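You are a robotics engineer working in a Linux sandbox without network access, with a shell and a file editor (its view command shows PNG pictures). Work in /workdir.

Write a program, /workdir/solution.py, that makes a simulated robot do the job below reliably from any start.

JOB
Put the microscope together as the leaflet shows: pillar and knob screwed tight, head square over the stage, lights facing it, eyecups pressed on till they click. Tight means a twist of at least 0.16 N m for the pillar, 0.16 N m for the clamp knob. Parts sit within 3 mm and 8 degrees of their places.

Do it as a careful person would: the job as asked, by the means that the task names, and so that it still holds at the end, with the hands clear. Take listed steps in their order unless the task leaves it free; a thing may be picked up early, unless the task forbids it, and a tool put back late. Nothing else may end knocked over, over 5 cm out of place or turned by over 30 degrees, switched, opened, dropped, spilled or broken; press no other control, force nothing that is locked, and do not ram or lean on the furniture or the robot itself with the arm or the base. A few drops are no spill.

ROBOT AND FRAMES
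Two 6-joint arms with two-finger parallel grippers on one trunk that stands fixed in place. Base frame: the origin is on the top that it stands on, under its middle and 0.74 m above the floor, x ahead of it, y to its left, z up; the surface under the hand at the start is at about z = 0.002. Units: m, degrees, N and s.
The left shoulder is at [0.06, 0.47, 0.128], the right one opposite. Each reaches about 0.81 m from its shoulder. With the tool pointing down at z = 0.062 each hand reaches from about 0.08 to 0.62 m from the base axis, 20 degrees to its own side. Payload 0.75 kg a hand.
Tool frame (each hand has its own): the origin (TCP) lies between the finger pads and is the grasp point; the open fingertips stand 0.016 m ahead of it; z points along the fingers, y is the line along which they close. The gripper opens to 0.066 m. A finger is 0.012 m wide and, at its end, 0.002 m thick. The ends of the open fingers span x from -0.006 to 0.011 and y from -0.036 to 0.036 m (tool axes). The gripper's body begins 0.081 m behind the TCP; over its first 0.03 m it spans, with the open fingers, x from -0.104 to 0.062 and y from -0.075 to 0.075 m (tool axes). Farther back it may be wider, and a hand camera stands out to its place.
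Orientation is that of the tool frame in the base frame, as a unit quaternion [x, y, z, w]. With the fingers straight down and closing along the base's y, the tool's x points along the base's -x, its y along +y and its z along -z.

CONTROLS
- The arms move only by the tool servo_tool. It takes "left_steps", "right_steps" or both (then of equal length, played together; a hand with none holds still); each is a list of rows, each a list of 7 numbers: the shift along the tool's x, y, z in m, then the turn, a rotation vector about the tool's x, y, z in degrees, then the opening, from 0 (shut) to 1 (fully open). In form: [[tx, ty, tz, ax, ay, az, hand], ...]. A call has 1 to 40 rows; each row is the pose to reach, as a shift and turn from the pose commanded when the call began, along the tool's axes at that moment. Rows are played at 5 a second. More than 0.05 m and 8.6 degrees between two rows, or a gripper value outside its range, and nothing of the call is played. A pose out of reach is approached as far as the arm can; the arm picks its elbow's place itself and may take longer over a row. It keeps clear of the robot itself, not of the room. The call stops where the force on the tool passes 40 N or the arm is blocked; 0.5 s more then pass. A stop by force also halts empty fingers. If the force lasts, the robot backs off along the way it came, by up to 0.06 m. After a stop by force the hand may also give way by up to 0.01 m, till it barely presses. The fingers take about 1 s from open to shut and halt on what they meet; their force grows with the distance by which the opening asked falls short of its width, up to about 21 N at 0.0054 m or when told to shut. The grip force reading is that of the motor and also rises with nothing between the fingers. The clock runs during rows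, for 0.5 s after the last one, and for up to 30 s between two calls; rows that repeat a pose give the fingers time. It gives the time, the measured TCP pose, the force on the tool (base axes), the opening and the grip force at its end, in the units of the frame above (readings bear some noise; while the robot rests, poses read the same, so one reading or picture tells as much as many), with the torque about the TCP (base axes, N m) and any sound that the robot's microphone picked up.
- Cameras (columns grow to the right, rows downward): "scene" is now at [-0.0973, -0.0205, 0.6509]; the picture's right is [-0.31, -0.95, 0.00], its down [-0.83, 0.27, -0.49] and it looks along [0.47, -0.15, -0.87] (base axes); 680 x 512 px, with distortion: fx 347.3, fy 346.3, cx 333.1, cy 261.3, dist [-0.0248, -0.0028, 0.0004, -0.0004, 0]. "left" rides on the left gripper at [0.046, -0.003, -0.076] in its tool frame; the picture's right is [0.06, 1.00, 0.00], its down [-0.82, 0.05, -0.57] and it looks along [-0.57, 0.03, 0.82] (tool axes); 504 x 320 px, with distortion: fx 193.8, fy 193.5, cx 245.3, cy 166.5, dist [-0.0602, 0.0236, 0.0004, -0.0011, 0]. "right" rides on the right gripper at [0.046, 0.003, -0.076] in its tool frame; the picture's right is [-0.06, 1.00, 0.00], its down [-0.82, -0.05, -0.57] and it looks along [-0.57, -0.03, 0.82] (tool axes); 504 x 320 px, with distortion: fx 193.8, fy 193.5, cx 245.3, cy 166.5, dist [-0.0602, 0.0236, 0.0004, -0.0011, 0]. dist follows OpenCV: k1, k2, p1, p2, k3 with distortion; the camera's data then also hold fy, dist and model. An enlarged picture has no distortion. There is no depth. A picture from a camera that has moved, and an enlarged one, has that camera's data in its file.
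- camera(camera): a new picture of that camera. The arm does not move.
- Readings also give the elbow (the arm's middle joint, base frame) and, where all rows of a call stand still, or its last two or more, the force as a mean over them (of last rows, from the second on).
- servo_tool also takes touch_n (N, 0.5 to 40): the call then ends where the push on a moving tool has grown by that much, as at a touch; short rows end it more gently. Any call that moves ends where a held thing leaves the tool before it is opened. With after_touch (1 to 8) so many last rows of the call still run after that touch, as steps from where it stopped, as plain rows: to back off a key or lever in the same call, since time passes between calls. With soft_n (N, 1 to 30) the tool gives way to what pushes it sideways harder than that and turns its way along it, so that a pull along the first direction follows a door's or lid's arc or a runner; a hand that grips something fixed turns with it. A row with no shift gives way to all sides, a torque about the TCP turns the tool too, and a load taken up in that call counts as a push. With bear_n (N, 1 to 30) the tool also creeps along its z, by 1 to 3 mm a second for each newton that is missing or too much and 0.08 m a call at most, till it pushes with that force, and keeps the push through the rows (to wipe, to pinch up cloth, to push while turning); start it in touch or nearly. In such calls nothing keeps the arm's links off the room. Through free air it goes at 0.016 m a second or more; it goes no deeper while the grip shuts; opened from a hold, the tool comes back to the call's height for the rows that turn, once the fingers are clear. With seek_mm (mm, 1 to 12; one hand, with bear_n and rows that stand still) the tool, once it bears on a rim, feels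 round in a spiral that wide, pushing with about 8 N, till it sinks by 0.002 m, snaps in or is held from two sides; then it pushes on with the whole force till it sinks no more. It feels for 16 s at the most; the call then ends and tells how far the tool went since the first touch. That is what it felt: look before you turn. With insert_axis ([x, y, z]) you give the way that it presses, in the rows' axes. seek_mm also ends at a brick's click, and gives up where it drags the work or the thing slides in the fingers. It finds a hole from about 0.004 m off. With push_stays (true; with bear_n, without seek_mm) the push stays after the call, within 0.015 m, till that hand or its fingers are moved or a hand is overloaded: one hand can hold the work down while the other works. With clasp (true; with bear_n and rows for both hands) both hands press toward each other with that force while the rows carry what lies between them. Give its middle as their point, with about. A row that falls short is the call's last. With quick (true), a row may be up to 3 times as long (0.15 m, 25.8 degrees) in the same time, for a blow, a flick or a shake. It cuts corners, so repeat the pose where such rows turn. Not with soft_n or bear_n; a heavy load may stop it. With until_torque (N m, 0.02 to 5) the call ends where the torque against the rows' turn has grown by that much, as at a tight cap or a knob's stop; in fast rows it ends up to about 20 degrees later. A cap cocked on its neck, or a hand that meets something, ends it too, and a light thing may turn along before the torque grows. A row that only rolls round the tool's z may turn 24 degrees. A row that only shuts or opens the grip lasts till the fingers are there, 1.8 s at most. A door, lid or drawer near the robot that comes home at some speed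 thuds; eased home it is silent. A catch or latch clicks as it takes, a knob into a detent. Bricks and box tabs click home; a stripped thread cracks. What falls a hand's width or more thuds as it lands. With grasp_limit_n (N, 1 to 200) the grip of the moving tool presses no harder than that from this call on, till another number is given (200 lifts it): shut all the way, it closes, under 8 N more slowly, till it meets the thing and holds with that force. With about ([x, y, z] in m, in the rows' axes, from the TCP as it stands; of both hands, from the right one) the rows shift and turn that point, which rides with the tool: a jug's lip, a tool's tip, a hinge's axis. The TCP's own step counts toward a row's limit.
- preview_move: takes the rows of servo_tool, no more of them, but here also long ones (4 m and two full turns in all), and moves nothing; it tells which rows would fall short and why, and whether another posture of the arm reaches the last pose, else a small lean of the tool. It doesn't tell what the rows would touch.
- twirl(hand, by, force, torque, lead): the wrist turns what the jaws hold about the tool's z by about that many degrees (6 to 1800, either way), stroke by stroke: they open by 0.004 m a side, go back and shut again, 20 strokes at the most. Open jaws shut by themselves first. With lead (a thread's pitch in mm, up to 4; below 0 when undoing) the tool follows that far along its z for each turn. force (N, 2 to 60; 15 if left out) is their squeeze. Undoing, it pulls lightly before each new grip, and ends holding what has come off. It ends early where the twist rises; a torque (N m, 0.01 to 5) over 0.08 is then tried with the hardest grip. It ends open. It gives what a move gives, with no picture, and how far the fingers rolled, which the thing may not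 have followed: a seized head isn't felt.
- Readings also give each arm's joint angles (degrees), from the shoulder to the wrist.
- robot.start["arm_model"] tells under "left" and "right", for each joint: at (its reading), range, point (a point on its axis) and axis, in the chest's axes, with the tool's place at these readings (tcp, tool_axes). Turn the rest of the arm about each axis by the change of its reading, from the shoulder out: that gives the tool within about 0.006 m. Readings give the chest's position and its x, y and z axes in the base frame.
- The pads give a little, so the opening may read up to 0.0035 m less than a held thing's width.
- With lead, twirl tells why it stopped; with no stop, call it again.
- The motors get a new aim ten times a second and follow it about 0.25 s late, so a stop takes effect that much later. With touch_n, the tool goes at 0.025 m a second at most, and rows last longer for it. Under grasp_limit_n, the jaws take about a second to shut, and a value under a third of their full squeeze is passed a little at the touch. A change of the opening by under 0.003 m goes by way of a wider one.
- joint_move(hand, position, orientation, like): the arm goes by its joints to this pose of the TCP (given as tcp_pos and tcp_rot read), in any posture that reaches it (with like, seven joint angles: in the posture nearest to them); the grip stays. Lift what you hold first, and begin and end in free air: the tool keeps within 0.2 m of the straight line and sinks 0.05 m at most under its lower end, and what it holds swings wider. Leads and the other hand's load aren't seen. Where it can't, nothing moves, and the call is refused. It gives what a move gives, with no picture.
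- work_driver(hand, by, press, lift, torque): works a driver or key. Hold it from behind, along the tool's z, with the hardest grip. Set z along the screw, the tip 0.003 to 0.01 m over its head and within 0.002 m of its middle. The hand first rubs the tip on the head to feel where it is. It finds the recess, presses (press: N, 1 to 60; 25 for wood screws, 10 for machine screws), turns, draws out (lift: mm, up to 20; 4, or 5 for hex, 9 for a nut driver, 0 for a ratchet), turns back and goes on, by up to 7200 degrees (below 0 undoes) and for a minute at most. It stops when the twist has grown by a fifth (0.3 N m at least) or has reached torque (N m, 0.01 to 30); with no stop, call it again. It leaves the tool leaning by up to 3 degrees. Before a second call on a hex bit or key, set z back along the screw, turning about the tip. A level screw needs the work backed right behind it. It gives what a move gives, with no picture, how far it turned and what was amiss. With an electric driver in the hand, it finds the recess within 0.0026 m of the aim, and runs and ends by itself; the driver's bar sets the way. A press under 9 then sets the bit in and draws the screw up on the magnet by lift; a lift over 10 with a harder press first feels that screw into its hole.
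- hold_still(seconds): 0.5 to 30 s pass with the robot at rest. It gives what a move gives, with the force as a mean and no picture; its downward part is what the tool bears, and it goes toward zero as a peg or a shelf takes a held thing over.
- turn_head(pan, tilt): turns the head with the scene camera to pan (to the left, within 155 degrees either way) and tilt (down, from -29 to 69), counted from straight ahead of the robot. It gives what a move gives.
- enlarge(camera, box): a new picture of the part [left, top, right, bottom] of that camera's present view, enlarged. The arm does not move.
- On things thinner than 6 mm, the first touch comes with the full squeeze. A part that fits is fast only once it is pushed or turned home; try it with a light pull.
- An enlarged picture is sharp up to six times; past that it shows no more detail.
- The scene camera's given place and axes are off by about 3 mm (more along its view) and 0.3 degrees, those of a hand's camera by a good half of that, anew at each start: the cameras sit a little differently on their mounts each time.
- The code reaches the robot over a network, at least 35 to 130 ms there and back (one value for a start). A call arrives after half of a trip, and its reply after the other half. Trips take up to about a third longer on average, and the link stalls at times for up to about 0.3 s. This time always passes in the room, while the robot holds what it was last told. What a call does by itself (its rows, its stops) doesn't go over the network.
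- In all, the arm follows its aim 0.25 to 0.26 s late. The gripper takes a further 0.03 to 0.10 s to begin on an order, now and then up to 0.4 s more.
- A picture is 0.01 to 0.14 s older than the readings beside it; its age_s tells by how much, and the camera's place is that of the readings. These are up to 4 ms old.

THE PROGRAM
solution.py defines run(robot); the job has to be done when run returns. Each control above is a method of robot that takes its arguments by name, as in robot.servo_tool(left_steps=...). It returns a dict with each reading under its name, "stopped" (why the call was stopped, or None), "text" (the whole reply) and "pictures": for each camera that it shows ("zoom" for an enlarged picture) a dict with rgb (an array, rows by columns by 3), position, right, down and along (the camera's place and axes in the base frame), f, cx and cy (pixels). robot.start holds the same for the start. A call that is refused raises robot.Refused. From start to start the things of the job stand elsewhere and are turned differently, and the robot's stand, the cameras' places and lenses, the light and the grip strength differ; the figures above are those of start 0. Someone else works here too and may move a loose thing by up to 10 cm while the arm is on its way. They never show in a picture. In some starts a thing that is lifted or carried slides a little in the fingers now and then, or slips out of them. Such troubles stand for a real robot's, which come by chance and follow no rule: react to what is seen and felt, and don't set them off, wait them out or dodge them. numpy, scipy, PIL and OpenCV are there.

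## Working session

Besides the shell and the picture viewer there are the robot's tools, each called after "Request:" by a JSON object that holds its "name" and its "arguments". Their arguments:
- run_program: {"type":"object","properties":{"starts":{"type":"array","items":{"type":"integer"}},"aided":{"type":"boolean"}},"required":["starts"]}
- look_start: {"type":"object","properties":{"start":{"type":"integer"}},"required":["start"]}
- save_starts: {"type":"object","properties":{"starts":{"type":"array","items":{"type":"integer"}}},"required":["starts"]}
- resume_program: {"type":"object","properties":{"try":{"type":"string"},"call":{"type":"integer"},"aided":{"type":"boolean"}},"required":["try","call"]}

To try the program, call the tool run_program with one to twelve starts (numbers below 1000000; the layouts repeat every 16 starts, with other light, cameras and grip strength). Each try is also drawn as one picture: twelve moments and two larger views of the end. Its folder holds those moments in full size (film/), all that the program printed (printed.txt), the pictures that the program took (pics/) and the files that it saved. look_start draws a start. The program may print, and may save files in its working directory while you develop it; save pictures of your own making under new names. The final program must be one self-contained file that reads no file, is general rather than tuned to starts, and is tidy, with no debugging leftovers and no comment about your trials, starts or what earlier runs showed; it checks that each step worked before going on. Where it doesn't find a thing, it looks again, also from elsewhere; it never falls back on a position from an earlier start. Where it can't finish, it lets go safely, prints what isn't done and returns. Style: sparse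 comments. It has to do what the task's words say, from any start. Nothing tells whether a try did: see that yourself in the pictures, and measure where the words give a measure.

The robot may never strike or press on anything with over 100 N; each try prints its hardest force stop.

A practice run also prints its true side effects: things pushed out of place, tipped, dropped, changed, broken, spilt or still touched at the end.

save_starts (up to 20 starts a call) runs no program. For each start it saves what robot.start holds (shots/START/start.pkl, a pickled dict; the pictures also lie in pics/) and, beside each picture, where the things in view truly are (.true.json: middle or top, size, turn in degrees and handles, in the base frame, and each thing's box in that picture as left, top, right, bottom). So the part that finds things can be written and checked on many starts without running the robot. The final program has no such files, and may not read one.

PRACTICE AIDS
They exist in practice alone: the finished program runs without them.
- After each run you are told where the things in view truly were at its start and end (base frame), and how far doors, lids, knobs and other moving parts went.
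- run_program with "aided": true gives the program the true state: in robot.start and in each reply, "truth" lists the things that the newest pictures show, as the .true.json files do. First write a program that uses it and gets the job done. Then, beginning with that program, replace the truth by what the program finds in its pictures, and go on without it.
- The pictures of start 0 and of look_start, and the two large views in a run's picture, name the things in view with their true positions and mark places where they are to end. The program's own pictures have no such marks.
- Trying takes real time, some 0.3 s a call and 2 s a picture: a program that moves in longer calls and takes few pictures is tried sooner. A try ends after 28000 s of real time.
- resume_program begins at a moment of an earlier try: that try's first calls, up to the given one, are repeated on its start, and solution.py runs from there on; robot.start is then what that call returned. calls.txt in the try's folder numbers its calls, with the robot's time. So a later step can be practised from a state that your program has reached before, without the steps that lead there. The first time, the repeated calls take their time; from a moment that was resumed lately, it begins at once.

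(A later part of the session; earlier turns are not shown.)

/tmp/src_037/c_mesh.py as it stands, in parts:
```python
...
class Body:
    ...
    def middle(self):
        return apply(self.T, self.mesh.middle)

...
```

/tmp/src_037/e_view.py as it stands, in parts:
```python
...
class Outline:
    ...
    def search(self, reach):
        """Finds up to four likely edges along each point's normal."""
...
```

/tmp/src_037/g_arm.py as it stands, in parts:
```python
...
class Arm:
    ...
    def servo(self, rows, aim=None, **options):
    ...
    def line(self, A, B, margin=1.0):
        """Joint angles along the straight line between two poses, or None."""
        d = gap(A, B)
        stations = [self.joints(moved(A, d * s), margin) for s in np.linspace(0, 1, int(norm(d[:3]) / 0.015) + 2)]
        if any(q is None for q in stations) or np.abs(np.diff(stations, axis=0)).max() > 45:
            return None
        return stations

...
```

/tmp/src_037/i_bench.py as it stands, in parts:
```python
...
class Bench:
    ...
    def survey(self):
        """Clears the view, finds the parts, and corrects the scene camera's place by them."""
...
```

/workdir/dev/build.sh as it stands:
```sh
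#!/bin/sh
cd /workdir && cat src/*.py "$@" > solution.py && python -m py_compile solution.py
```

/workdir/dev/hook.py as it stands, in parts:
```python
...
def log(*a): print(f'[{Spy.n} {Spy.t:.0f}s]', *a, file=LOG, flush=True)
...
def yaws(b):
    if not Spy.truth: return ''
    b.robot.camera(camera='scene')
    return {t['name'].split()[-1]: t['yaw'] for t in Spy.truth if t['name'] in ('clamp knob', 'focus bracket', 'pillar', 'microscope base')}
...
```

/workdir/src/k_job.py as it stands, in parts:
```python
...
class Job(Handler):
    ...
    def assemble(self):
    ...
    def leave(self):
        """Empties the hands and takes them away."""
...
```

Request:
{"name": "run_program", "arguments": {"starts": [140,141,142,143,156,157,158,159,145,150,151,152], "aided": true}}

```text
start 140: the program ran to its end; ended at 860 s after 778 calls; force stops 0; side effects: none; picture: runs/038_start140/film.png
truly, at the start (base frame, m): microscope base middle [0.307, -0.237, 0.019], turned -86.0 degrees; gooseneck light middle [0.154, 0.028, 0.01], turned 48.0 degrees; gooseneck light middle [0.128, -0.177, 0.012], turned 105.0 degrees; stage plate middle [0.108, -0.18, 0.004], turned 108.0 degrees; focus bracket middle [0.284, -0.518, 0.025], turned -98.0 degrees; microscope head middle [0.187, -0.367, 0.054], turned 41.0 degrees; eyepiece middle [0.426, -0.396, 0.022], turned 134.0 degrees; eyepiece middle [0.34, -0.41, 0.022], turned -58.0 degrees; pillar middle [0.426, -0.108, 0.076], turned -140.0 degrees; clamp knob middle [0.158, -0.082, 0.013], turned -100.0 degrees; eyecup middle [0.235, 0.014, 0.012], turned 20.0 degrees; eyecup middle [0.387, -0.001, 0.012], turned -23.0 degrees; peg rack middle [0.285, -0.095, 0.013], turned -90.0 degrees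; phone camera middle [0.304, 0.125, 0.016], turned -90.0 degrees; earphone jack middle [0.258, 0.125, 0.016], turned -90.0 degrees; sim card middle [0.21, 0.137, 0.013], turned -90.0 degrees
truly, at the end (base frame, m): microscope base middle [0.307, -0.238, 0.019], turned -87.0 degrees; gooseneck light middle [0.274, -0.285, 0.057], turned 95.0 degrees; gooseneck light middle [0.27, -0.194, 0.057], turned -86.0 degrees; stage plate middle [0.272, -0.24, 0.025], turned 87.0 degrees; focus bracket middle [0.314, -0.238, 0.141], turned -86.0 degrees; microscope head middle [0.272, -0.24, 0.159], turned 94.0 degrees; eyepiece middle [0.268, -0.21, 0.212], turned 127.0 degrees; eyepiece middle [0.273, -0.272, 0.211], turned -39.0 degrees; pillar middle [0.369, -0.234, 0.098], turned 7.0 degrees; clamp knob middle [0.369, -0.234, 0.176], turned 45.0 degrees; eyecup middle [0.268, -0.21, 0.234], turned -16.0 degrees; eyecup middle [0.272, -0.272, 0.234], turned -76.0 degrees; keypad middle [0.258, 0.49, 0.015], turned -87.0 degrees; display middle [0.258, 0.57, 0.015], turned -94.0 degrees; ribbed parts mat middle [0.258, 0.57, 0.008], turned -90.0 degrees; black patch lead middle [0.286, -0.685, 0.003]
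Setback: the knob sits crooked in the fingers.
Setback: the eyecup is not where it was.
The microscope is put together.

start 141: the program ran to its end; ended at 890 s after 741 calls; force stops 0; side effects: none; picture: runs/038_start141/film.png
truly, at the start (base frame, m): microscope base middle [0.368, -0.198, 0.019], turned -91.0 degrees; gooseneck light middle [0.427, -0.101, 0.009], turned -26.0 degrees; gooseneck light middle [0.212, -0.044, 0.008], turned -30.0 degrees; stage plate middle [0.199, -0.206, 0.005], turned -165.0 degrees; focus bracket middle [0.438, -0.461, 0.025], turned -165.0 degrees; microscope head middle [0.323, -0.35, 0.054], turned -6.0 degrees; eyepiece middle [0.489, -0.327, 0.022], turned 91.0 degrees; eyepiece middle [0.384, 0.065, 0.022], turned 152.0 degrees; pillar middle [0.255, 0.089, 0.017], turned 168.0 degrees; clamp knob middle [0.5, 0.05, 0.014], turned -164.0 degrees; eyecup middle [0.459, -0.033, 0.012], turned 12.0 degrees; eyecup middle [0.284, 0.049, 0.012], turned 155.0 degrees; peg rack middle [0.335, -0.045, 0.013], turned -90.0 degrees; earphone jack middle [0.308, 0.175, 0.016], turned -90.0 degrees; phone camera middle [0.354, 0.175, 0.016], turned -90.0 degrees; sim card middle [0.26, 0.187, 0.013], turned -90.0 degrees
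truly, at the end (base frame, m): microscope base middle [0.368, -0.198, 0.019], turned -91.0 degrees; gooseneck light middle [0.332, -0.243, 0.057], turned 89.0 degrees; gooseneck light middle [0.334, -0.152, 0.057], turned -91.0 degrees; stage plate middle [0.333, -0.198, 0.025], turned 105.0 degrees; focus bracket middle [0.374, -0.198, 0.141], turned -92.0 degrees; microscope head middle [0.332, -0.197, 0.159], turned 87.0 degrees; eyepiece middle [0.332, -0.167, 0.211], turned 28.0 degrees; eyepiece middle [0.33, -0.229, 0.211], turned -69.0 degrees; pillar middle [0.43, -0.2, 0.098], turned 140.0 degrees; clamp knob middle [0.43, -0.2, 0.176], turned -157.0 degrees; eyecup middle [0.329, -0.229, 0.234], turned -51.0 degrees; eyecup middle [0.332, -0.167, 0.234], turned 94.0 degrees; keypad middle [0.308, 0.54, 0.015], turned -87.0 degrees; torch module middle [0.26, 0.313, 0.016], turned -90.0 degrees; black patch lead middle [0.336, -0.635, 0.003]; earpiece middle [0.354, 0.311, 0.015], turned -90.0 degrees
The microscope is put together.

start 142: the program ran to its end; ended at 912 s after 814 calls; force stops 0; side effects: none; picture: runs/038_start142/film.png
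truly, at the start (base frame, m): microscope base middle [0.348, -0.236, 0.019], turned -93.0 degrees; gooseneck light middle [0.508, 0.041, 0.009], turned -105.0 degrees; gooseneck light middle [0.388, 0.212, 0.009], turned 56.0 degrees; stage plate middle [0.152, -0.037, 0.004], turned 111.0 degrees; focus bracket middle [0.241, -0.443, 0.025], turned -126.0 degrees; microscope head middle [0.485, -0.487, 0.054], turned 172.0 degrees; eyepiece middle [0.309, -0.081, 0.022], turned 24.0 degrees; eyepiece middle [0.442, -0.36, 0.022], turned -91.0 degrees; pillar middle [0.468, -0.099, 0.017], turned 33.0 degrees; clamp knob middle [0.174, 0.088, 0.012], turned -50.0 degrees; eyecup middle [0.419, -0.094, 0.012], turned -83.0 degrees; eyecup middle [0.45, 0.122, 0.012], turned -104.0 degrees; peg rack middle [0.338, -0.001, 0.013], turned -96.0 degrees; earphone jack middle [0.282, 0.188, 0.016], turned -66.0 degrees; sim card middle [0.233, 0.179, 0.013], turned -66.0 degrees; phone camera middle [0.324, 0.206, 0.016], turned -66.0 degrees
truly, at the end (base frame, m): microscope base middle [0.348, -0.237, 0.019], turned -94.0 degrees; gooseneck light middle [0.316, -0.19, 0.057], turned -94.0 degrees; gooseneck light middle [0.31, -0.281, 0.057], turned 87.0 degrees; stage plate middle [0.314, -0.235, 0.025], turned 4.0 degrees; focus bracket middle [0.355, -0.238, 0.141], turned -94.0 degrees; microscope head middle [0.313, -0.235, 0.159], turned -93.0 degrees; eyepiece middle [0.31, -0.265, 0.211], turned -16.0 degrees; eyepiece middle [0.314, -0.204, 0.211], turned 30.0 degrees; pillar middle [0.41, -0.241, 0.098], turned -6.0 degrees; clamp knob middle [0.41, -0.241, 0.176], turned 121.0 degrees; eyecup middle [0.31, -0.265, 0.234], turned -2.0 degrees; eyecup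 middle [0.313, -0.204, 0.234], turned -86.0 degrees; earpiece middle [0.27, 0.331, 0.015], turned -66.0 degrees; black patch lead middle [0.336, -0.635, 0.003]; microphone middle [0.226, 0.316, 0.014], turned -66.0 degrees; large shield can middle [0.288, 0.288, 0.012], turned -66.0 degrees
The microscope is put together.

start 143: the program ran to its end; ended at 798 s after 664 calls; force stops 0; side effects: none; picture: runs/038_start143/film.png
truly, at the start (base frame, m): microscope base middle [0.264, -0.188, 0.019], turned -177.0 degrees; gooseneck light middle [0.366, -0.325, 0.009], turned 22.0 degrees; gooseneck light middle [0.103, -0.055, 0.008], turned -125.0 degrees; stage plate middle [0.091, -0.081, 0.004], turned 65.0 degrees; focus bracket middle [0.317, -0.489, 0.025], turned -85.0 degrees; microscope head middle [0.214, -0.36, 0.054], turned -10.0 degrees; eyepiece middle [0.374, -0.216, 0.022], turned 171.0 degrees; eyepiece middle [0.464, -0.434, 0.022], turned -126.0 degrees; pillar middle [0.252, 0.102, 0.076], turned 94.0 degrees; clamp knob middle [0.288, 0.038, 0.014], turned -126.0 degrees; eyecup middle [0.404, -0.36, 0.012], turned -132.0 degrees; eyecup middle [0.394, -0.154, 0.012], turned -5.0 degrees; keypad middle [0.308, 0.54, 0.015], turned -87.0 degrees; back cover middle [0.452, 0.34, 0.008], turned -2.0 degrees; earpiece middle [0.354, 0.311, 0.015], turned -90.0 degrees; display middle [0.308, 0.62, 0.015], turned -94.0 degrees
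truly, at the end (base frame, m): microscope base middle [0.264, -0.189, 0.019], turned -177.0 degrees; gooseneck light middle [0.217, -0.156, 0.057], turned 2.0 degrees; gooseneck light middle [0.308, -0.151, 0.057], turned -178.0 degrees; stage plate middle [0.262, -0.154, 0.025], turned 83.0 degrees; focus bracket middle [0.263, -0.195, 0.141], turned -177.0 degrees; microscope head middle [0.262, -0.154, 0.159], turned 3.0 degrees; eyepiece middle [0.231, -0.154, 0.211], turned -148.0 degrees; eyepiece middle [0.293, -0.151, 0.211], turned -28.0 degrees; pillar middle [0.267, -0.251, 0.098], turned -118.0 degrees; clamp knob middle [0.267, -0.251, 0.176], turned 36.0 degrees; eyecup middle [0.293, -0.15, 0.234], turned -81.0 degrees; eyecup middle [0.231, -0.154, 0.234], turned -1.0 degrees; keypad middle [0.308, 0.54, 0.015], turned -87.0 degrees; torch module middle [0.26, 0.313, 0.016], turned -90.0 degrees; black patch lead middle [0.336, -0.635, 0.003]; microphone middle [0.308, 0.315, 0.014], turned -90.0 degrees
The microscope is put together.

start 156: the program ran to its end; ended at 845 s after 755 calls; force stops 0; side effects: none; picture: runs/038_start156/film.png
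truly, at the start (base frame, m): microscope base middle [0.307, -0.237, 0.019], turned -86.0 degrees; gooseneck light middle [0.154, 0.028, 0.01], turned 48.0 degrees; gooseneck light middle [0.128, -0.177, 0.012], turned 105.0 degrees; stage plate middle [0.108, -0.18, 0.004], turned 108.0 degrees; focus bracket middle [0.284, -0.518, 0.025], turned -98.0 degrees; microscope head middle [0.187, -0.367, 0.054], turned 41.0 degrees; eyepiece middle [0.426, -0.396, 0.022], turned 134.0 degrees; eyepiece middle [0.34, -0.41, 0.022], turned -58.0 degrees; pillar middle [0.426, -0.108, 0.076], turned -140.0 degrees; clamp knob middle [0.158, -0.082, 0.013], turned -100.0 degrees; eyecup middle [0.235, 0.014, 0.012], turned 20.0 degrees; eyecup middle [0.387, -0.001, 0.012], turned -23.0 degrees; peg rack middle [0.285, -0.095, 0.013], turned -90.0 degrees; phone camera middle [0.304, 0.125, 0.016], turned -90.0 degrees; earphone jack middle [0.258, 0.125, 0.016], turned -90.0 degrees; sim card middle [0.21, 0.137, 0.013], turned -90.0 degrees
truly, at the end (base frame, m): microscope base middle [0.308, -0.238, 0.019], turned -87.0 degrees; gooseneck light middle [0.275, -0.286, 0.057], turned 94.0 degrees; gooseneck light middle [0.271, -0.195, 0.057], turned -87.0 degrees; stage plate middle [0.273, -0.24, 0.025], turned 87.0 degrees; focus bracket middle [0.314, -0.237, 0.141], turned -88.0 degrees; microscope head middle [0.272, -0.239, 0.159], turned 93.0 degrees; eyepiece middle [0.273, -0.27, 0.211], turned 142.0 degrees; eyepiece middle [0.269, -0.208, 0.211], turned -74.0 degrees; pillar middle [0.37, -0.236, 0.098], turned 14.0 degrees; clamp knob middle [0.37, -0.236, 0.176], turned 45.0 degrees; eyecup middle [0.272, -0.27, 0.234], turned -31.0 degrees; eyecup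 middle [0.269, -0.208, 0.234], turned 21.0 degrees; keypad middle [0.258, 0.49, 0.015], turned -87.0 degrees; display middle [0.258, 0.57, 0.015], turned -94.0 degrees; ribbed parts mat middle [0.258, 0.57, 0.008], turned -90.0 degrees; black patch lead middle [0.286, -0.685, 0.003]
Setback: the knob sits crooked in the fingers.
The microscope is put together.

start 157: the program ran to its end; ended at 921 s after 760 calls; force stops 0; side effects: none; picture: runs/038_start157/film.png
truly, at the start (base frame, m): microscope base middle [0.368, -0.197, 0.019], turned -91.0 degrees; gooseneck light middle [0.427, -0.1, 0.009], turned -26.0 degrees; gooseneck light middle [0.212, -0.044, 0.008], turned -30.0 degrees; stage plate middle [0.199, -0.206, 0.005], turned -165.0 degrees; focus bracket middle [0.438, -0.461, 0.025], turned -165.0 degrees; microscope head middle [0.323, -0.35, 0.054], turned -6.0 degrees; eyepiece middle [0.49, -0.327, 0.022], turned 91.0 degrees; eyepiece middle [0.384, 0.065, 0.022], turned 153.0 degrees; pillar middle [0.255, 0.089, 0.017], turned 168.0 degrees; clamp knob middle [0.5, 0.05, 0.014], turned -164.0 degrees; eyecup middle [0.459, -0.033, 0.012], turned 12.0 degrees; eyecup middle [0.284, 0.049, 0.012], turned 155.0 degrees; peg rack middle [0.335, -0.045, 0.013], turned -90.0 degrees; earphone jack middle [0.308, 0.175, 0.016], turned -90.0 degrees; phone camera middle [0.354, 0.175, 0.016], turned -90.0 degrees; sim card middle [0.26, 0.187, 0.013], turned -90.0 degrees
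truly, at the end (base frame, m): microscope base middle [0.368, -0.2, 0.019], turned -92.0 degrees; gooseneck light middle [0.332, -0.243, 0.057], turned 88.0 degrees; gooseneck light middle [0.335, -0.153, 0.057], turned -93.0 degrees; stage plate middle [0.333, -0.199, 0.025], turned 104.0 degrees; focus bracket middle [0.375, -0.2, 0.141], turned -92.0 degrees; microscope head middle [0.333, -0.199, 0.159], turned 87.0 degrees; eyepiece middle [0.333, -0.168, 0.211], turned 84.0 degrees; eyepiece middle [0.33, -0.23, 0.211], turned -71.0 degrees; pillar middle [0.43, -0.202, 0.098], turned 175.0 degrees; clamp knob middle [0.43, -0.202, 0.176], turned -163.0 degrees; eyecup middle [0.329, -0.23, 0.234], turned -52.0 degrees; eyecup middle [0.333, -0.168, 0.234], turned 80.0 degrees; keypad middle [0.308, 0.54, 0.015], turned -87.0 degrees; black patch lead middle [0.336, -0.635, 0.003]; torch module middle [0.26, 0.313, 0.016], turned -90.0 degrees; earpiece middle [0.354, 0.311, 0.015], turned -90.0 degrees
Setback: the light was missed.
The microscope is put together.

start 158: the program ran to its end; ended at 876 s after 804 calls; force stops 0; side effects: none; picture: runs/038_start158/film.png
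truly, at the start (base frame, m): microscope base middle [0.348, -0.236, 0.019], turned -93.0 degrees; gooseneck light middle [0.508, 0.041, 0.009], turned -105.0 degrees; gooseneck light middle [0.388, 0.212, 0.009], turned 56.0 degrees; stage plate middle [0.152, -0.037, 0.004], turned 111.0 degrees; focus bracket middle [0.241, -0.443, 0.025], turned -126.0 degrees; microscope head middle [0.485, -0.487, 0.054], turned 172.0 degrees; eyepiece middle [0.309, -0.081, 0.022], turned 24.0 degrees; eyepiece middle [0.442, -0.36, 0.022], turned -91.0 degrees; pillar middle [0.468, -0.099, 0.017], turned 33.0 degrees; clamp knob middle [0.174, 0.088, 0.012], turned -50.0 degrees; eyecup middle [0.419, -0.094, 0.012], turned -83.0 degrees; eyecup middle [0.45, 0.122, 0.012], turned -104.0 degrees; peg rack middle [0.338, -0.001, 0.013], turned -96.0 degrees; earphone jack middle [0.282, 0.188, 0.016], turned -66.0 degrees; phone camera middle [0.324, 0.206, 0.016], turned -66.0 degrees; sim card middle [0.233, 0.179, 0.013], turned -66.0 degrees
truly, at the end (base frame, m): microscope base middle [0.348, -0.237, 0.019], turned -93.0 degrees; gooseneck light middle [0.311, -0.28, 0.057], turned 84.0 degrees; gooseneck light middle [0.316, -0.19, 0.057], turned -93.0 degrees; stage plate middle [0.313, -0.235, 0.025], turned 50.0 degrees; focus bracket middle [0.354, -0.237, 0.141], turned -93.0 degrees; microscope head middle [0.313, -0.234, 0.159], turned -95.0 degrees; eyepiece middle [0.309, -0.265, 0.212], turned -18.0 degrees; eyepiece middle [0.314, -0.203, 0.211], turned 25.0 degrees; pillar middle [0.41, -0.24, 0.098], turned 101.0 degrees; clamp knob middle [0.41, -0.24, 0.176], turned 118.0 degrees; eyecup middle [0.313, -0.203, 0.234], turned -126.0 degrees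; eyecup middle [0.308, -0.265, 0.234], turned -108.0 degrees; keypad middle [0.308, 0.54, 0.015], turned -87.0 degrees; earpiece middle [0.27, 0.331, 0.015], turned -66.0 degrees; black patch lead middle [0.336, -0.635, 0.003]; display middle [0.308, 0.62, 0.015], turned -94.0 degrees
The microscope is put together.

start 159: the program ran to its end; ended at 908 s after 761 calls; force stops 0; side effects: none; picture: runs/038_start159/film.png
truly, at the start (base frame, m): microscope base middle [0.264, -0.188, 0.019], turned -177.0 degrees; gooseneck light middle [0.366, -0.325, 0.009], turned 22.0 degrees; gooseneck light middle [0.103, -0.055, 0.008], turned -125.0 degrees; stage plate middle [0.091, -0.081, 0.004], turned 65.0 degrees; focus bracket middle [0.317, -0.489, 0.025], turned -85.0 degrees; microscope head middle [0.214, -0.36, 0.054], turned -10.0 degrees; eyepiece middle [0.374, -0.216, 0.022], turned 171.0 degrees; eyepiece middle [0.464, -0.434, 0.022], turned -126.0 degrees; pillar middle [0.252, 0.102, 0.076], turned 94.0 degrees; clamp knob middle [0.288, 0.038, 0.014], turned -126.0 degrees; eyecup middle [0.404, -0.36, 0.012], turned -132.0 degrees; eyecup middle [0.394, -0.154, 0.012], turned -5.0 degrees; keypad middle [0.308, 0.54, 0.015], turned -87.0 degrees; back cover middle [0.452, 0.34, 0.008], turned -2.0 degrees; earpiece middle [0.354, 0.311, 0.015], turned -90.0 degrees; display middle [0.308, 0.62, 0.015], turned -94.0 degrees
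truly, at the end (base frame, m): microscope base middle [0.263, -0.19, 0.019], turned -178.0 degrees; gooseneck light middle [0.216, -0.157, 0.057], turned 1.0 degrees; stage plate middle [0.262, -0.155, 0.025], turned 83.0 degrees; focus bracket middle [0.262, -0.196, 0.141], turned -178.0 degrees; microscope head middle [0.261, -0.155, 0.159], turned 2.0 degrees; eyepiece middle [0.229, -0.155, 0.211], turned -149.0 degrees; eyepiece middle [0.291, -0.153, 0.211], turned -29.0 degrees; pillar middle [0.264, -0.252, 0.098], turned -135.0 degrees; clamp knob middle [0.264, -0.252, 0.176], turned 22.0 degrees; eyecup middle [0.291, -0.153, 0.234], turned -82.0 degrees; eyecup middle [0.229, -0.154, 0.234], turned -5.0 degrees; keypad middle [0.308, 0.54, 0.015], turned -87.0 degrees; black patch lead middle [0.336, -0.635, 0.003]; torch module middle [0.26, 0.313, 0.016], turned -90.0 degrees; earpiece middle [0.354, 0.311, 0.015], turned -90.0 degrees; display middle [0.308, 0.62, 0.015], turned -94.0 degrees
Setback: the left arm does not reach.
The microscope is put together.

start 145: the program ran to its end; ended at 821 s after 743 calls; force stops 0; side effects: none; picture: runs/038_start145/film.png
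truly, at the start (base frame, m): microscope base middle [0.297, -0.187, 0.019], turned 91.0 degrees; gooseneck light middle [0.348, -0.005, 0.009], turned 14.0 degrees; gooseneck light middle [0.308, 0.096, 0.008], turned 72.0 degrees; stage plate middle [0.097, -0.048, 0.004], turned 169.0 degrees; focus bracket middle [0.447, -0.479, 0.025], turned -55.0 degrees; microscope head middle [0.214, -0.362, 0.054], turned -3.0 degrees; eyepiece middle [0.453, -0.154, 0.022], turned -67.0 degrees; eyepiece middle [0.41, -0.298, 0.022], turned -154.0 degrees; pillar middle [0.086, -0.066, 0.082], turned -10.0 degrees; clamp knob middle [0.385, 0.044, 0.014], turned -95.0 degrees; eyecup middle [0.456, -0.369, 0.012], turned 153.0 degrees; eyecup middle [0.446, 0.037, 0.012], turned 147.0 degrees; peg rack middle [0.353, -0.055, 0.013], turned -91.0 degrees; earphone jack middle [0.308, 0.175, 0.016], turned -90.0 degrees; phone camera middle [0.354, 0.175, 0.016], turned -90.0 degrees; sim card middle [0.26, 0.187, 0.013], turned -90.0 degrees
truly, at the end (base frame, m): microscope base middle [0.294, -0.187, 0.019], turned 94.0 degrees; gooseneck light middle [0.331, -0.23, 0.057], turned 94.0 degrees; gooseneck light middle [0.326, -0.139, 0.057], turned -86.0 degrees; stage plate middle [0.329, -0.184, 0.025], turned 150.0 degrees; focus bracket middle [0.288, -0.188, 0.141], turned 93.0 degrees; microscope head middle [0.329, -0.186, 0.159], turned 92.0 degrees; eyepiece middle [0.329, -0.155, 0.211], turned -141.0 degrees; eyepiece middle [0.331, -0.217, 0.211], turned -137.0 degrees; pillar middle [0.232, -0.19, 0.098], turned 87.0 degrees; clamp knob middle [0.232, -0.19, 0.176], turned -54.0 degrees; eyecup middle [0.329, -0.155, 0.234], turned -171.0 degrees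; eyecup middle [0.331, -0.217, 0.234], turned 13.0 degrees; keypad middle [0.308, 0.54, 0.015], turned -87.0 degrees; black patch lead middle [0.336, -0.635, 0.003]; torch module middle [0.26, 0.313, 0.016], turned -90.0 degrees; display middle [0.308, 0.62, 0.015], turned -94.0 degrees
Setback: the eyecup is not where it was.
The microscope is put together.

start 150: the program ran to its end; ended at 901 s after 750 calls; force stops 0; side effects: none; picture: runs/038_start150/film.png
truly, at the start (base frame, m): microscope base middle [0.203, -0.191, 0.018], turned -101.0 degrees; gooseneck light middle [0.393, -0.047, 0.02], turned 158.0 degrees; gooseneck light middle [0.265, 0.021, 0.009], turned 109.0 degrees; stage plate middle [0.155, -0.035, 0.004], turned 26.0 degrees; focus bracket middle [0.245, -0.376, 0.025], turned -109.0 degrees; microscope head middle [0.404, -0.3, 0.054], turned 1.0 degrees; eyepiece middle [0.487, -0.079, 0.022], turned -30.0 degrees; eyepiece middle [0.462, -0.422, 0.022], turned 24.0 degrees; pillar middle [0.463, 0.189, 0.017], turned -177.0 degrees; clamp knob middle [0.278, 0.095, 0.014], turned -51.0 degrees; eyecup middle [0.391, 0.075, 0.012], turned -163.0 degrees; eyecup middle [0.392, -0.121, 0.012], turned 6.0 degrees; peg rack middle [0.336, -0.041, 0.013], turned -88.0 degrees; earphone jack middle [0.308, 0.175, 0.016], turned -90.0 degrees; sim card middle [0.26, 0.187, 0.013], turned -90.0 degrees; vibration motor middle [0.308, 0.219, 0.015], turned -90.0 degrees
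truly, at the end (base frame, m): microscope base middle [0.203, -0.193, 0.018], turned -102.0 degrees; gooseneck light middle [0.158, -0.23, 0.055], turned 75.0 degrees; gooseneck light middle [0.178, -0.141, 0.055], turned -102.0 degrees; stage plate middle [0.168, -0.186, 0.024], turned 15.0 degrees; focus bracket middle [0.207, -0.194, 0.14], turned -103.0 degrees; microscope head middle [0.166, -0.184, 0.158], turned 76.0 degrees; eyepiece middle [0.172, -0.154, 0.21], turned 21.0 degrees; eyepiece middle [0.157, -0.214, 0.21], turned 45.0 degrees; clamp knob middle [0.261, -0.206, 0.176], turned 109.0 degrees; eyecup middle [0.171, -0.154, 0.233], turned -118.0 degrees; eyecup middle [0.156, -0.214, 0.233], turned 76.0 degrees; keypad middle [0.308, 0.54, 0.015], turned -87.0 degrees; black patch lead middle [0.336, -0.635, 0.003]; torch module middle [0.26, 0.313, 0.016], turned -90.0 degrees; earpiece middle [0.354, 0.311, 0.015], turned -90.0 degrees; ribbed parts mat middle [0.308, 0.62, 0.008], turned -90.0 degrees
The microscope is put together.

start 151: the program ran to its end; ended at 926 s after 757 calls; force stops 0; side effects: none; picture: runs/038_start151/film.png
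truly, at the start (base frame, m): microscope base middle [0.345, -0.195, 0.019], turned -90.0 degrees; gooseneck light middle [0.311, 0.098, 0.013], turned 177.0 degrees; gooseneck light middle [0.245, 0.191, 0.01], turned 38.0 degrees; stage plate middle [0.281, 0.099, 0.006], turned -105.0 degrees; focus bracket middle [0.385, -0.46, 0.025], turned 96.0 degrees; microscope head middle [0.301, -0.35, 0.054], turned -141.0 degrees; eyepiece middle [0.405, 0.034, 0.022], turned 10.0 degrees; eyepiece middle [0.491, -0.231, 0.022], turned -103.0 degrees; pillar middle [0.428, -0.085, 0.076], turned -117.0 degrees; clamp knob middle [0.135, 0.075, 0.012], turned 171.0 degrees; eyecup middle [0.466, -0.002, 0.012], turned -15.0 degrees; eyecup middle [0.395, 0.109, 0.011], turned 41.0 degrees; earphone jack middle [0.315, 0.206, 0.016], turned -93.0 degrees; phone camera middle [0.361, 0.204, 0.016], turned -93.0 degrees; sim card middle [0.268, 0.221, 0.013], turned -93.0 degrees; vibration motor middle [0.318, 0.25, 0.015], turned -93.0 degrees
truly, at the end (base frame, m): microscope base middle [0.345, -0.196, 0.019], turned -91.0 degrees; gooseneck light middle [0.311, -0.15, 0.057], turned -91.0 degrees; gooseneck light middle [0.31, -0.241, 0.057], turned 90.0 degrees; stage plate middle [0.311, -0.195, 0.025], turned 55.0 degrees; focus bracket middle [0.352, -0.196, 0.141], turned -91.0 degrees; microscope head middle [0.31, -0.196, 0.159], turned 89.0 degrees; eyepiece middle [0.308, -0.227, 0.211], turned -163.0 degrees; eyepiece middle [0.31, -0.166, 0.211], turned -84.0 degrees; pillar middle [0.407, -0.197, 0.098], turned 52.0 degrees; clamp knob middle [0.407, -0.197, 0.176], turned -36.0 degrees; eyecup middle [0.307, -0.227, 0.234], turned -79.0 degrees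; eyecup middle [0.309, -0.166, 0.234], turned 24.0 degrees; keypad middle [0.308, 0.54, 0.015], turned -87.0 degrees; torch module middle [0.276, 0.347, 0.016], turned -93.0 degrees; black patch lead middle [0.336, -0.635, 0.003]; earpiece middle [0.369, 0.341, 0.015], turned -93.0 degrees
The microscope is put together.

start 152: the program ran to its end; ended at 1018 s after 810 calls; force stops 0; side effects: none; picture: runs/038_start152/film.png
truly, at the start (base frame, m): microscope base middle [0.295, -0.167, 0.019], turned 91.0 degrees; gooseneck light middle [0.483, -0.142, 0.009], turned -88.0 degrees; gooseneck light middle [0.169, 0.108, 0.007], turned 165.0 degrees; stage plate middle [0.322, 0.062, 0.006], turned -179.0 degrees; focus bracket middle [0.24, -0.337, 0.025], turned -79.0 degrees; microscope head middle [0.433, -0.312, 0.054], turned -5.0 degrees; eyepiece middle [0.425, -0.382, 0.022], turned 112.0 degrees; eyepiece middle [0.396, -0.479, 0.022], turned 2.0 degrees; pillar middle [0.235, 0.123, 0.017], turned -31.0 degrees; clamp knob middle [0.446, 0.014, 0.014], turned 63.0 degrees; eyecup middle [0.443, 0.123, 0.012], turned 8.0 degrees; eyecup middle [0.439, -0.193, 0.012], turned -143.0 degrees; peg rack middle [0.251, -0.039, 0.013], turned -97.0 degrees; phone camera middle [0.354, 0.177, 0.016], turned -90.0 degrees; small shield can middle [0.354, 0.218, 0.012], turned -90.0 degrees; earphone jack middle [0.307, 0.21, 0.009], turned -48.0 degrees
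truly, at the end (base frame, m): microscope base middle [0.293, -0.168, 0.019], turned 91.0 degrees; gooseneck light middle [0.327, -0.122, 0.057], turned -88.0 degrees; stage plate middle [0.328, -0.168, 0.025], turned -116.0 degrees; focus bracket middle [0.287, -0.168, 0.141], turned 92.0 degrees; microscope head middle [0.328, -0.167, 0.159], turned 91.0 degrees; eyepiece middle [0.329, -0.136, 0.211], turned 148.0 degrees; eyepiece middle [0.33, -0.198, 0.211], turned 17.0 degrees; pillar middle [0.231, -0.17, 0.098], turned 22.0 degrees; clamp knob middle [0.231, -0.17, 0.176], turned -139.0 degrees; eyecup middle [0.329, -0.136, 0.234], turned 126.0 degrees; eyecup middle [0.33, -0.198, 0.234], turned -66.0 degrees; keypad middle [0.308, 0.54, 0.015], turned -87.0 degrees; torch module middle [0.26, 0.315, 0.016], turned -90.0 degrees; black patch lead middle [0.336, -0.635, 0.003]; earpiece middle [0.354, 0.313, 0.015], turned -90.0 degrees; display middle [0.308, 0.62, 0.015], turned -94.0 degrees
Setback: the bracket is not where it was.
The microscope is put together.
```

```bash
cd /workdir && dev/build.sh; for s in 140 141 142 143 156 157 158 159 145 150 151 152; do echo -n "$s: "; grep "tighten (" runs/038_start$s/log.txt | sed -E "s/.*tighten \((True|False), np.float64\(([0-9]+)[.0-9]*\).*\{(.*)\}.*/\1 \2 \3/" | tr -d "'" | tr '\n' '|' | cut -c1-220; echo; done; cat dev/out/s?.txt | wc -l; grep -h "FAIL\|Error" dev/out/s?.txt | cut -c1-260
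```

```text
140: True 1044 base: -87.0, bracket: -98.0, pillar: 7.0, knob: -100.0|True 2124 base: -87.0, bracket: -87.0, pillar: 7.0, knob: 45.0|

141: True 1043 base: -91.0, bracket: -165.0, pillar: 146.0, knob: -164.0|True 2123 base: -91.0, bracket: -97.0, pillar: 141.0, knob: -157.0|

142: True 1044 base: -93.0, bracket: -126.0, pillar: -5.0, knob: -50.0|True 2123 base: -94.0, bracket: -95.0, pillar: -6.0, knob: 121.0|

143: True 1044 base: -177.0, bracket: -85.0, pillar: -118.0, knob: -126.0|True 2123 base: -177.0, bracket: -178.0, pillar: -118.0, knob: 36.0|

156: True 1044 base: -87.0, bracket: -98.0, pillar: 15.0, knob: -100.0|True 2124 base: -87.0, bracket: -88.0, pillar: 14.0, knob: 45.0|

157: True 1044 base: -91.0, bracket: -165.0, pillar: 178.0, knob: -164.0|True 2124 base: -92.0, bracket: -95.0, pillar: 175.0, knob: -163.0|

158: True 1044 base: -93.0, bracket: -126.0, pillar: 101.0, knob: -50.0|True 2124 base: -93.0, bracket: -93.0, pillar: 101.0, knob: 117.0|

159: True 1044 base: -177.0, bracket: -85.0, pillar: -134.0, knob: -126.0|True 2124 base: -178.0, bracket: -179.0, pillar: -135.0, knob: 22.0|

145: True 1044 base: 92.0, bracket: -55.0, pillar: 91.0, knob: -95.0|True 2124 base: 94.0, bracket: 87.0, pillar: 87.0, knob: -54.0|

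150: True 1044 base: -102.0, bracket: -109.0, pillar: 178.0, knob: -51.0|True 2123 base: -102.0, bracket: -103.0, pillar: 178.0, knob: 109.0|

151: True 1043 base: -90.0, bracket: 96.0, pillar: 52.0, knob: 171.0|True 2124 base: -91.0, bracket: -91.0, pillar: 52.0, knob: -36.0|

152: True 1044 base: 91.0, bracket: -79.0, pillar: 22.0, knob: 63.0|True 2123 base: 91.0, bracket: 91.0, pillar: 22.0, knob: -139.0|

143
14 base(0.25,-0.18,-91) 11 moves 29s light(0.12,0.04)1r> pillar(0.27,0.06)0l> head(0.19,-0.41)3r> FAIL DRAG eyepiece (0.50,-0.22)
60 base(0.28,-0.17,87) 7 moves 52s light(0.09,-0.08)4r>P light(0.12,0.02)1r> light(0.34,-0.40)5r>P FAIL there is no place to turn the pillar (0.50,0.20)
74 base(0.29,-0.17,-90) 10 moves 27s light(0.29,0.04)1l> knob(0.50,0.03)1l> FAIL DRAG eyepiece (0.49,-0.32)
76 base(0.39,-0.19,96) 7 moves 28s light(0.51,0.04)3l> light(0.35,0.03)4r>P pillar(0.33,0.17)1l> FAIL DRAG bracket (0.22,-0.47)
96 base(0.36,-0.20,-90) 7 moves 27s light(0.18,-0.02)7r light(0.34,0.23)1l> light(0.14,0.04)2r>P pillar(0.26,0.07)0l> FAIL DRAG bracket (0.20,-0.44)
100 base(0.17,-0.21,-88) 7 moves 20s light(0.35,0.10)3l> light(0.51,0.08)8l> FAIL DRAG knob (0.52,-0.06)
110 base(0.35,-0.22,90) 14 moves 28s light(0.42,-0.02)3l>P light(0.23,0.17)5l>P knob(0.51,0.08)0l> eyecup(0.45,0.05)0l> FAIL DRAG eyecup (0.49,-0.22)
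112 base(0.29,-0.19,-95) 11 moves 39s light(0.10,-0.04)1l> light(0.14,0.05)3r>P pillar(0.47,-0.06)4l> FAIL DRAG eyepiece (0.49,-0.34)
7 base(0.35,-0.20,83) 13 moves 41s light(0.36,-0.33)5r light(0.10,-0.02)4l> pillar(0.26,0.06)0r> eyecup(0.49,-0.00)1l> FAIL DRAG eyecup (0.48,-0.20)
11 base(0.21,-0.19,-78) 11 moves 29s light(0.39,-0.03)7r light(0.26,0.19)1l> pillar(0.22,0.11)0l> knob(0.46,0.05)0l> FAIL DRAG eyepiece (0.49,-0.47)
37 base(0.19,-0.18,83) 3 moves 14s light(0.23,0.17)1l> FAIL DRAG light (0.49,-0.13)
43 base(0.35,-0.20,-81) 2 moves 11s FAIL DRAG light (0.07,-0.06)
65 base(0.30,-0.24,-98) 7 moves 36s light(0.43,0.03)1r> light(0.32,-0.48)5r light(0.06,-0.07)14r> pillar(0.38,0.14)0l> FAIL DRAG bracket (0.21,-0.43)
97 base(0.29,-0.18,-94) 9 moves 19s light(0.42,-0.04)5r pillar(0.28,0.07)1r> knob(0.37,0.03)0l> FAIL DRAG eyepiece (0.48,-0.31) (0.52,-0.34)
```

```bash
cd /workdir && cat > dev/twist.py <<'EOF'
import re,glob,sys,cv2,numpy as np
ims=[]
for f in sorted(glob.glob(f'/workdir/runs/{sys.argv[1]}_*/log.txt')):
    seqs=[]
    for l in open(f):
        if 'tighten from' in l: seqs.append([])
        m=re.search(r'twist (\S+) q5 (\S+) -> (\S+)',l)
        if m: seqs[-1].append([float(x) for x in m.groups()])
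    im=np.full((190,320,3),255,np.uint8)
    for t in (0,.1,.16,.2,.3): cv2.line(im,(0,int(150-t*300)),(320,int(150-t*300)),(200,200,200) if t!=.16 else (150,220,150))
    for a in range(0,80,10): cv2.line(im,(a*4,0),(a*4,190),(225,225,225))
    for s,c in zip(seqs,[(200,0,0),(0,0,220),(0,150,0),(0,0,0)]):
        s=np.array(s); p=np.c_[(s[:,1]-s[0,1]+4)*4,150-s[:,2]*300].astype(np.int32); cv2.polylines(im,[p],False,c,1,cv2.LINE_AA)
        for q in p: cv2.circle(im,tuple(int(v) for v in q),2,c,-1)
    cv2.putText(im,f.split('start')[1][:3],(4,14),0,.5,(0,0,0)); cv2.rectangle(im,(0,0),(319,189),(0,0,0)); ims.append(im)
while len(ims)%4: ims.append(ims[0]*0)
cv2.imwrite('/tmp/a.png',np.vstack([np.hstack(ims[i:i+4]) for i in range(0,len(ims),4)]))
EOF
python dev/twist.py 038
```

```text
(no output)
```

View /tmp/a.png

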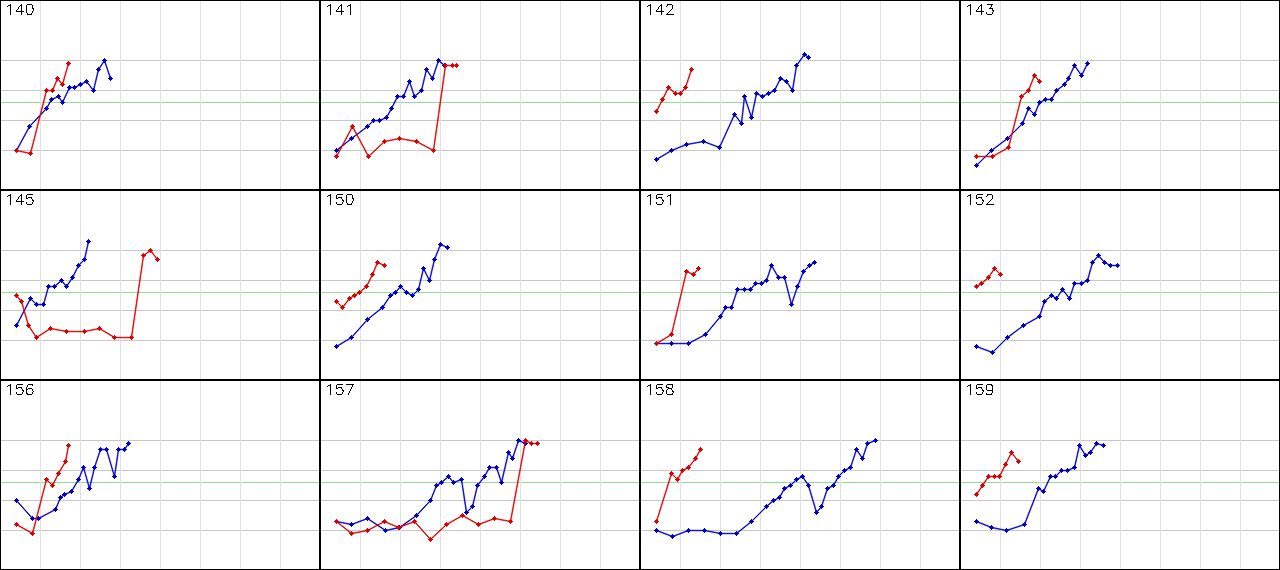

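```bash
cd /workdir && cat > dev/twist2.py <<'EOF'
import re,glob,sys,numpy as np
for f in sorted(glob.glob(f'/workdir/runs/{sys.argv[1]}_*/log.txt')):
    out=[]
    for l in open(f):
        if 'tighten from' in l: y0=eval(l[l.index('{'):]); s=[]; q0=last
        m=re.search(r'roll \S+ q5 (\S+)',l)
        if m: last=float(m[1])
        m=re.search(r'twist (\S+) q5 (\S+) -> (\S+)',l)
        if m: s.append([float(x) for x in m.groups()])
        if 'tighten (' in l:
            y1=eval(l[l.index('{'):l.index('}')+1]); out.append(f'wrist {s[-1][1]-q0:.0f} '+' '.join(f'{k} {(y0[k]-y1[k]+180)%360-180:.0f}' for k in y1 if k in y0 and y0[k]!=y1[k]))
    print(f.split('start')[1][:3],' | '.join(out))
EOF
python dev/twist2.py 038; for s in 145 143; do n=$(grep -n "tighten from" runs/038_start$s/log.txt | tail -1 | cut -d: -f1); head -$((n+3)) runs/038_start$s/log.txt | grep "roll\|twist" | tail -9 | cut -c1-150; done
```

```text
140 wrist 28 pillar 27 | wrist 16 knob 16
141 wrist 30 pillar 28 | wrist 33 bracket 6 pillar 5 knob 33
142 wrist 42 pillar 41 | wrist 12 bracket 1 knob 12
143 wrist 30 pillar 30 | wrist 19 bracket 1 knob 19
145 wrist 21 pillar 20 | wrist 37 bracket 6 pillar 5 knob 38
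150 wrist 32 pillar 31 | wrist 14 bracket 1 knob 15
151 wrist 42 pillar 33 | wrist 14 knob 14
152 wrist 40 pillar 39 | wrist 10 bracket 1 knob 10
156 wrist 31 pillar 29 | wrist 16 bracket 1 knob 17
157 wrist 52 pillar 40 | wrist 53 bracket 2 pillar 2 knob 54
158 wrist 58 pillar 48 | wrist 14 knob 15
159 wrist 35 pillar 36 | wrist 13 bracket 1 knob 14
[431 508s] roll False q5 159 T [ 230.6 -191.3  187.2] tq 0.08 F [ 2.4  1.6 -0.2] w 32.8 
[433 513s] roll False q5 -159 T [ 228.8 -191.   187.9] tq -0.04 F [ 0.6  1.5 -0.2] w 44.0 
[437 522s] roll False q5 160 T [ 230.8 -190.2  190.4] tq 0.03 F [1.1 0.2 1. ] w 32.5 
[439 526s] roll False q5 -158 T [ 229.6 -190.1  191.7] tq -0.06 F [ 0.3  0.3 -2. ] w 43.5 
[443 532s] roll False q5 63 T [ 230.9 -190.4  183.9] tq 0.15 F [-1.6  0.8  0. ] w 33.3 
[445 536s] roll False q5 -158 T [ 231.9 -191.7  183.1] tq -0.08 F [-0.9  0.1  0. ] w 43.9 
[449 539s] twist 4 q5 -155.9 -> 0.15 
[450 540s] twist 1.5 q5 -154.5 -> 0.13 
[451 540s] twist 1.5 q5 -152.8 -> 0.05 
[401 511s] roll False q5 159 T [ 267.  -249.7  189. ] tq 0.07 F [2.6 1.7 0.6] w 33.1 
[403 516s] roll False q5 -159 T [ 265.4 -250.2  188.7] tq -0.04 F [-1.1 -1.2 -0.6] w 44.0 
[405 523s] roll False q5 159 T [ 266.5 -250.6  187.8] tq 0.13 F [1.2 0.3 0.3] w 32.7 
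[407 528s] roll False q5 -158 T [ 265.6 -250.3  187.9] tq -0.04 F [0.4 0.1 0. ] w 43.8 
[409 534s] roll False q5 67 T [ 265.9 -248.9  187.9] tq 0.11 F [ 2.9  2.7 -0.7] w 32.6 
[411 538s] roll False q5 -159 T [ 265.  -249.5  188.2] tq -0.04 F [0.6 0.7 0.9] w 43.7 
[415 541s] twist 4 q5 -156.3 -> -0.02 
[416 542s] twist 4 q5 -152.3 -> -0.02 
[417 543s] twist 4 q5 -148.2 -> 0.01 
knob tight (~2 N). Replay speed ~1.25x sim time.
```

```bash
cd /workdir && pkill -f t_synth; cat > dev/probe.py <<'EOF'


# ---- thread probe, development only
def probe(self, arm, seat):
    for step, n, limit in ((1.5, 60, 0.55), (-1.5, 45, 0.9), (1.5, 60, 0.55)):
        y0, out = yaws(self), []
        for _ in range(n):
            r = arm.servo([[0, 0, 0, 0, 0, step, 0]], arm.aim + np.r_[0, 0, 0, 0, 0, step])
            out.append((round(float(arm.q[5]), 1), float(arm.torque[2]), float(arm.force[2])))
            if abs(arm.torque[2]) > limit: break
        log('PROBE', repr((seat.kind, bool(self.bracket.part), round(float(seat.turned)), out, y0, yaws(self))))
    return True
Job.tighten = probe
def _run(robot):
    job = Job(robot); job.survey()
    keep = ('pillar', 'knob') + (('bracket',) if job.base.middle[0] > 0.3 else ())
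    job.steps = [s for s in job.steps if s[0].kind in keep]
    job.head.askew = lambda mm: False
    job.assemble(); job.leave()
EOF
dev/build.sh dev/hook.py dev/probe.py
```

```text
(no output)
```

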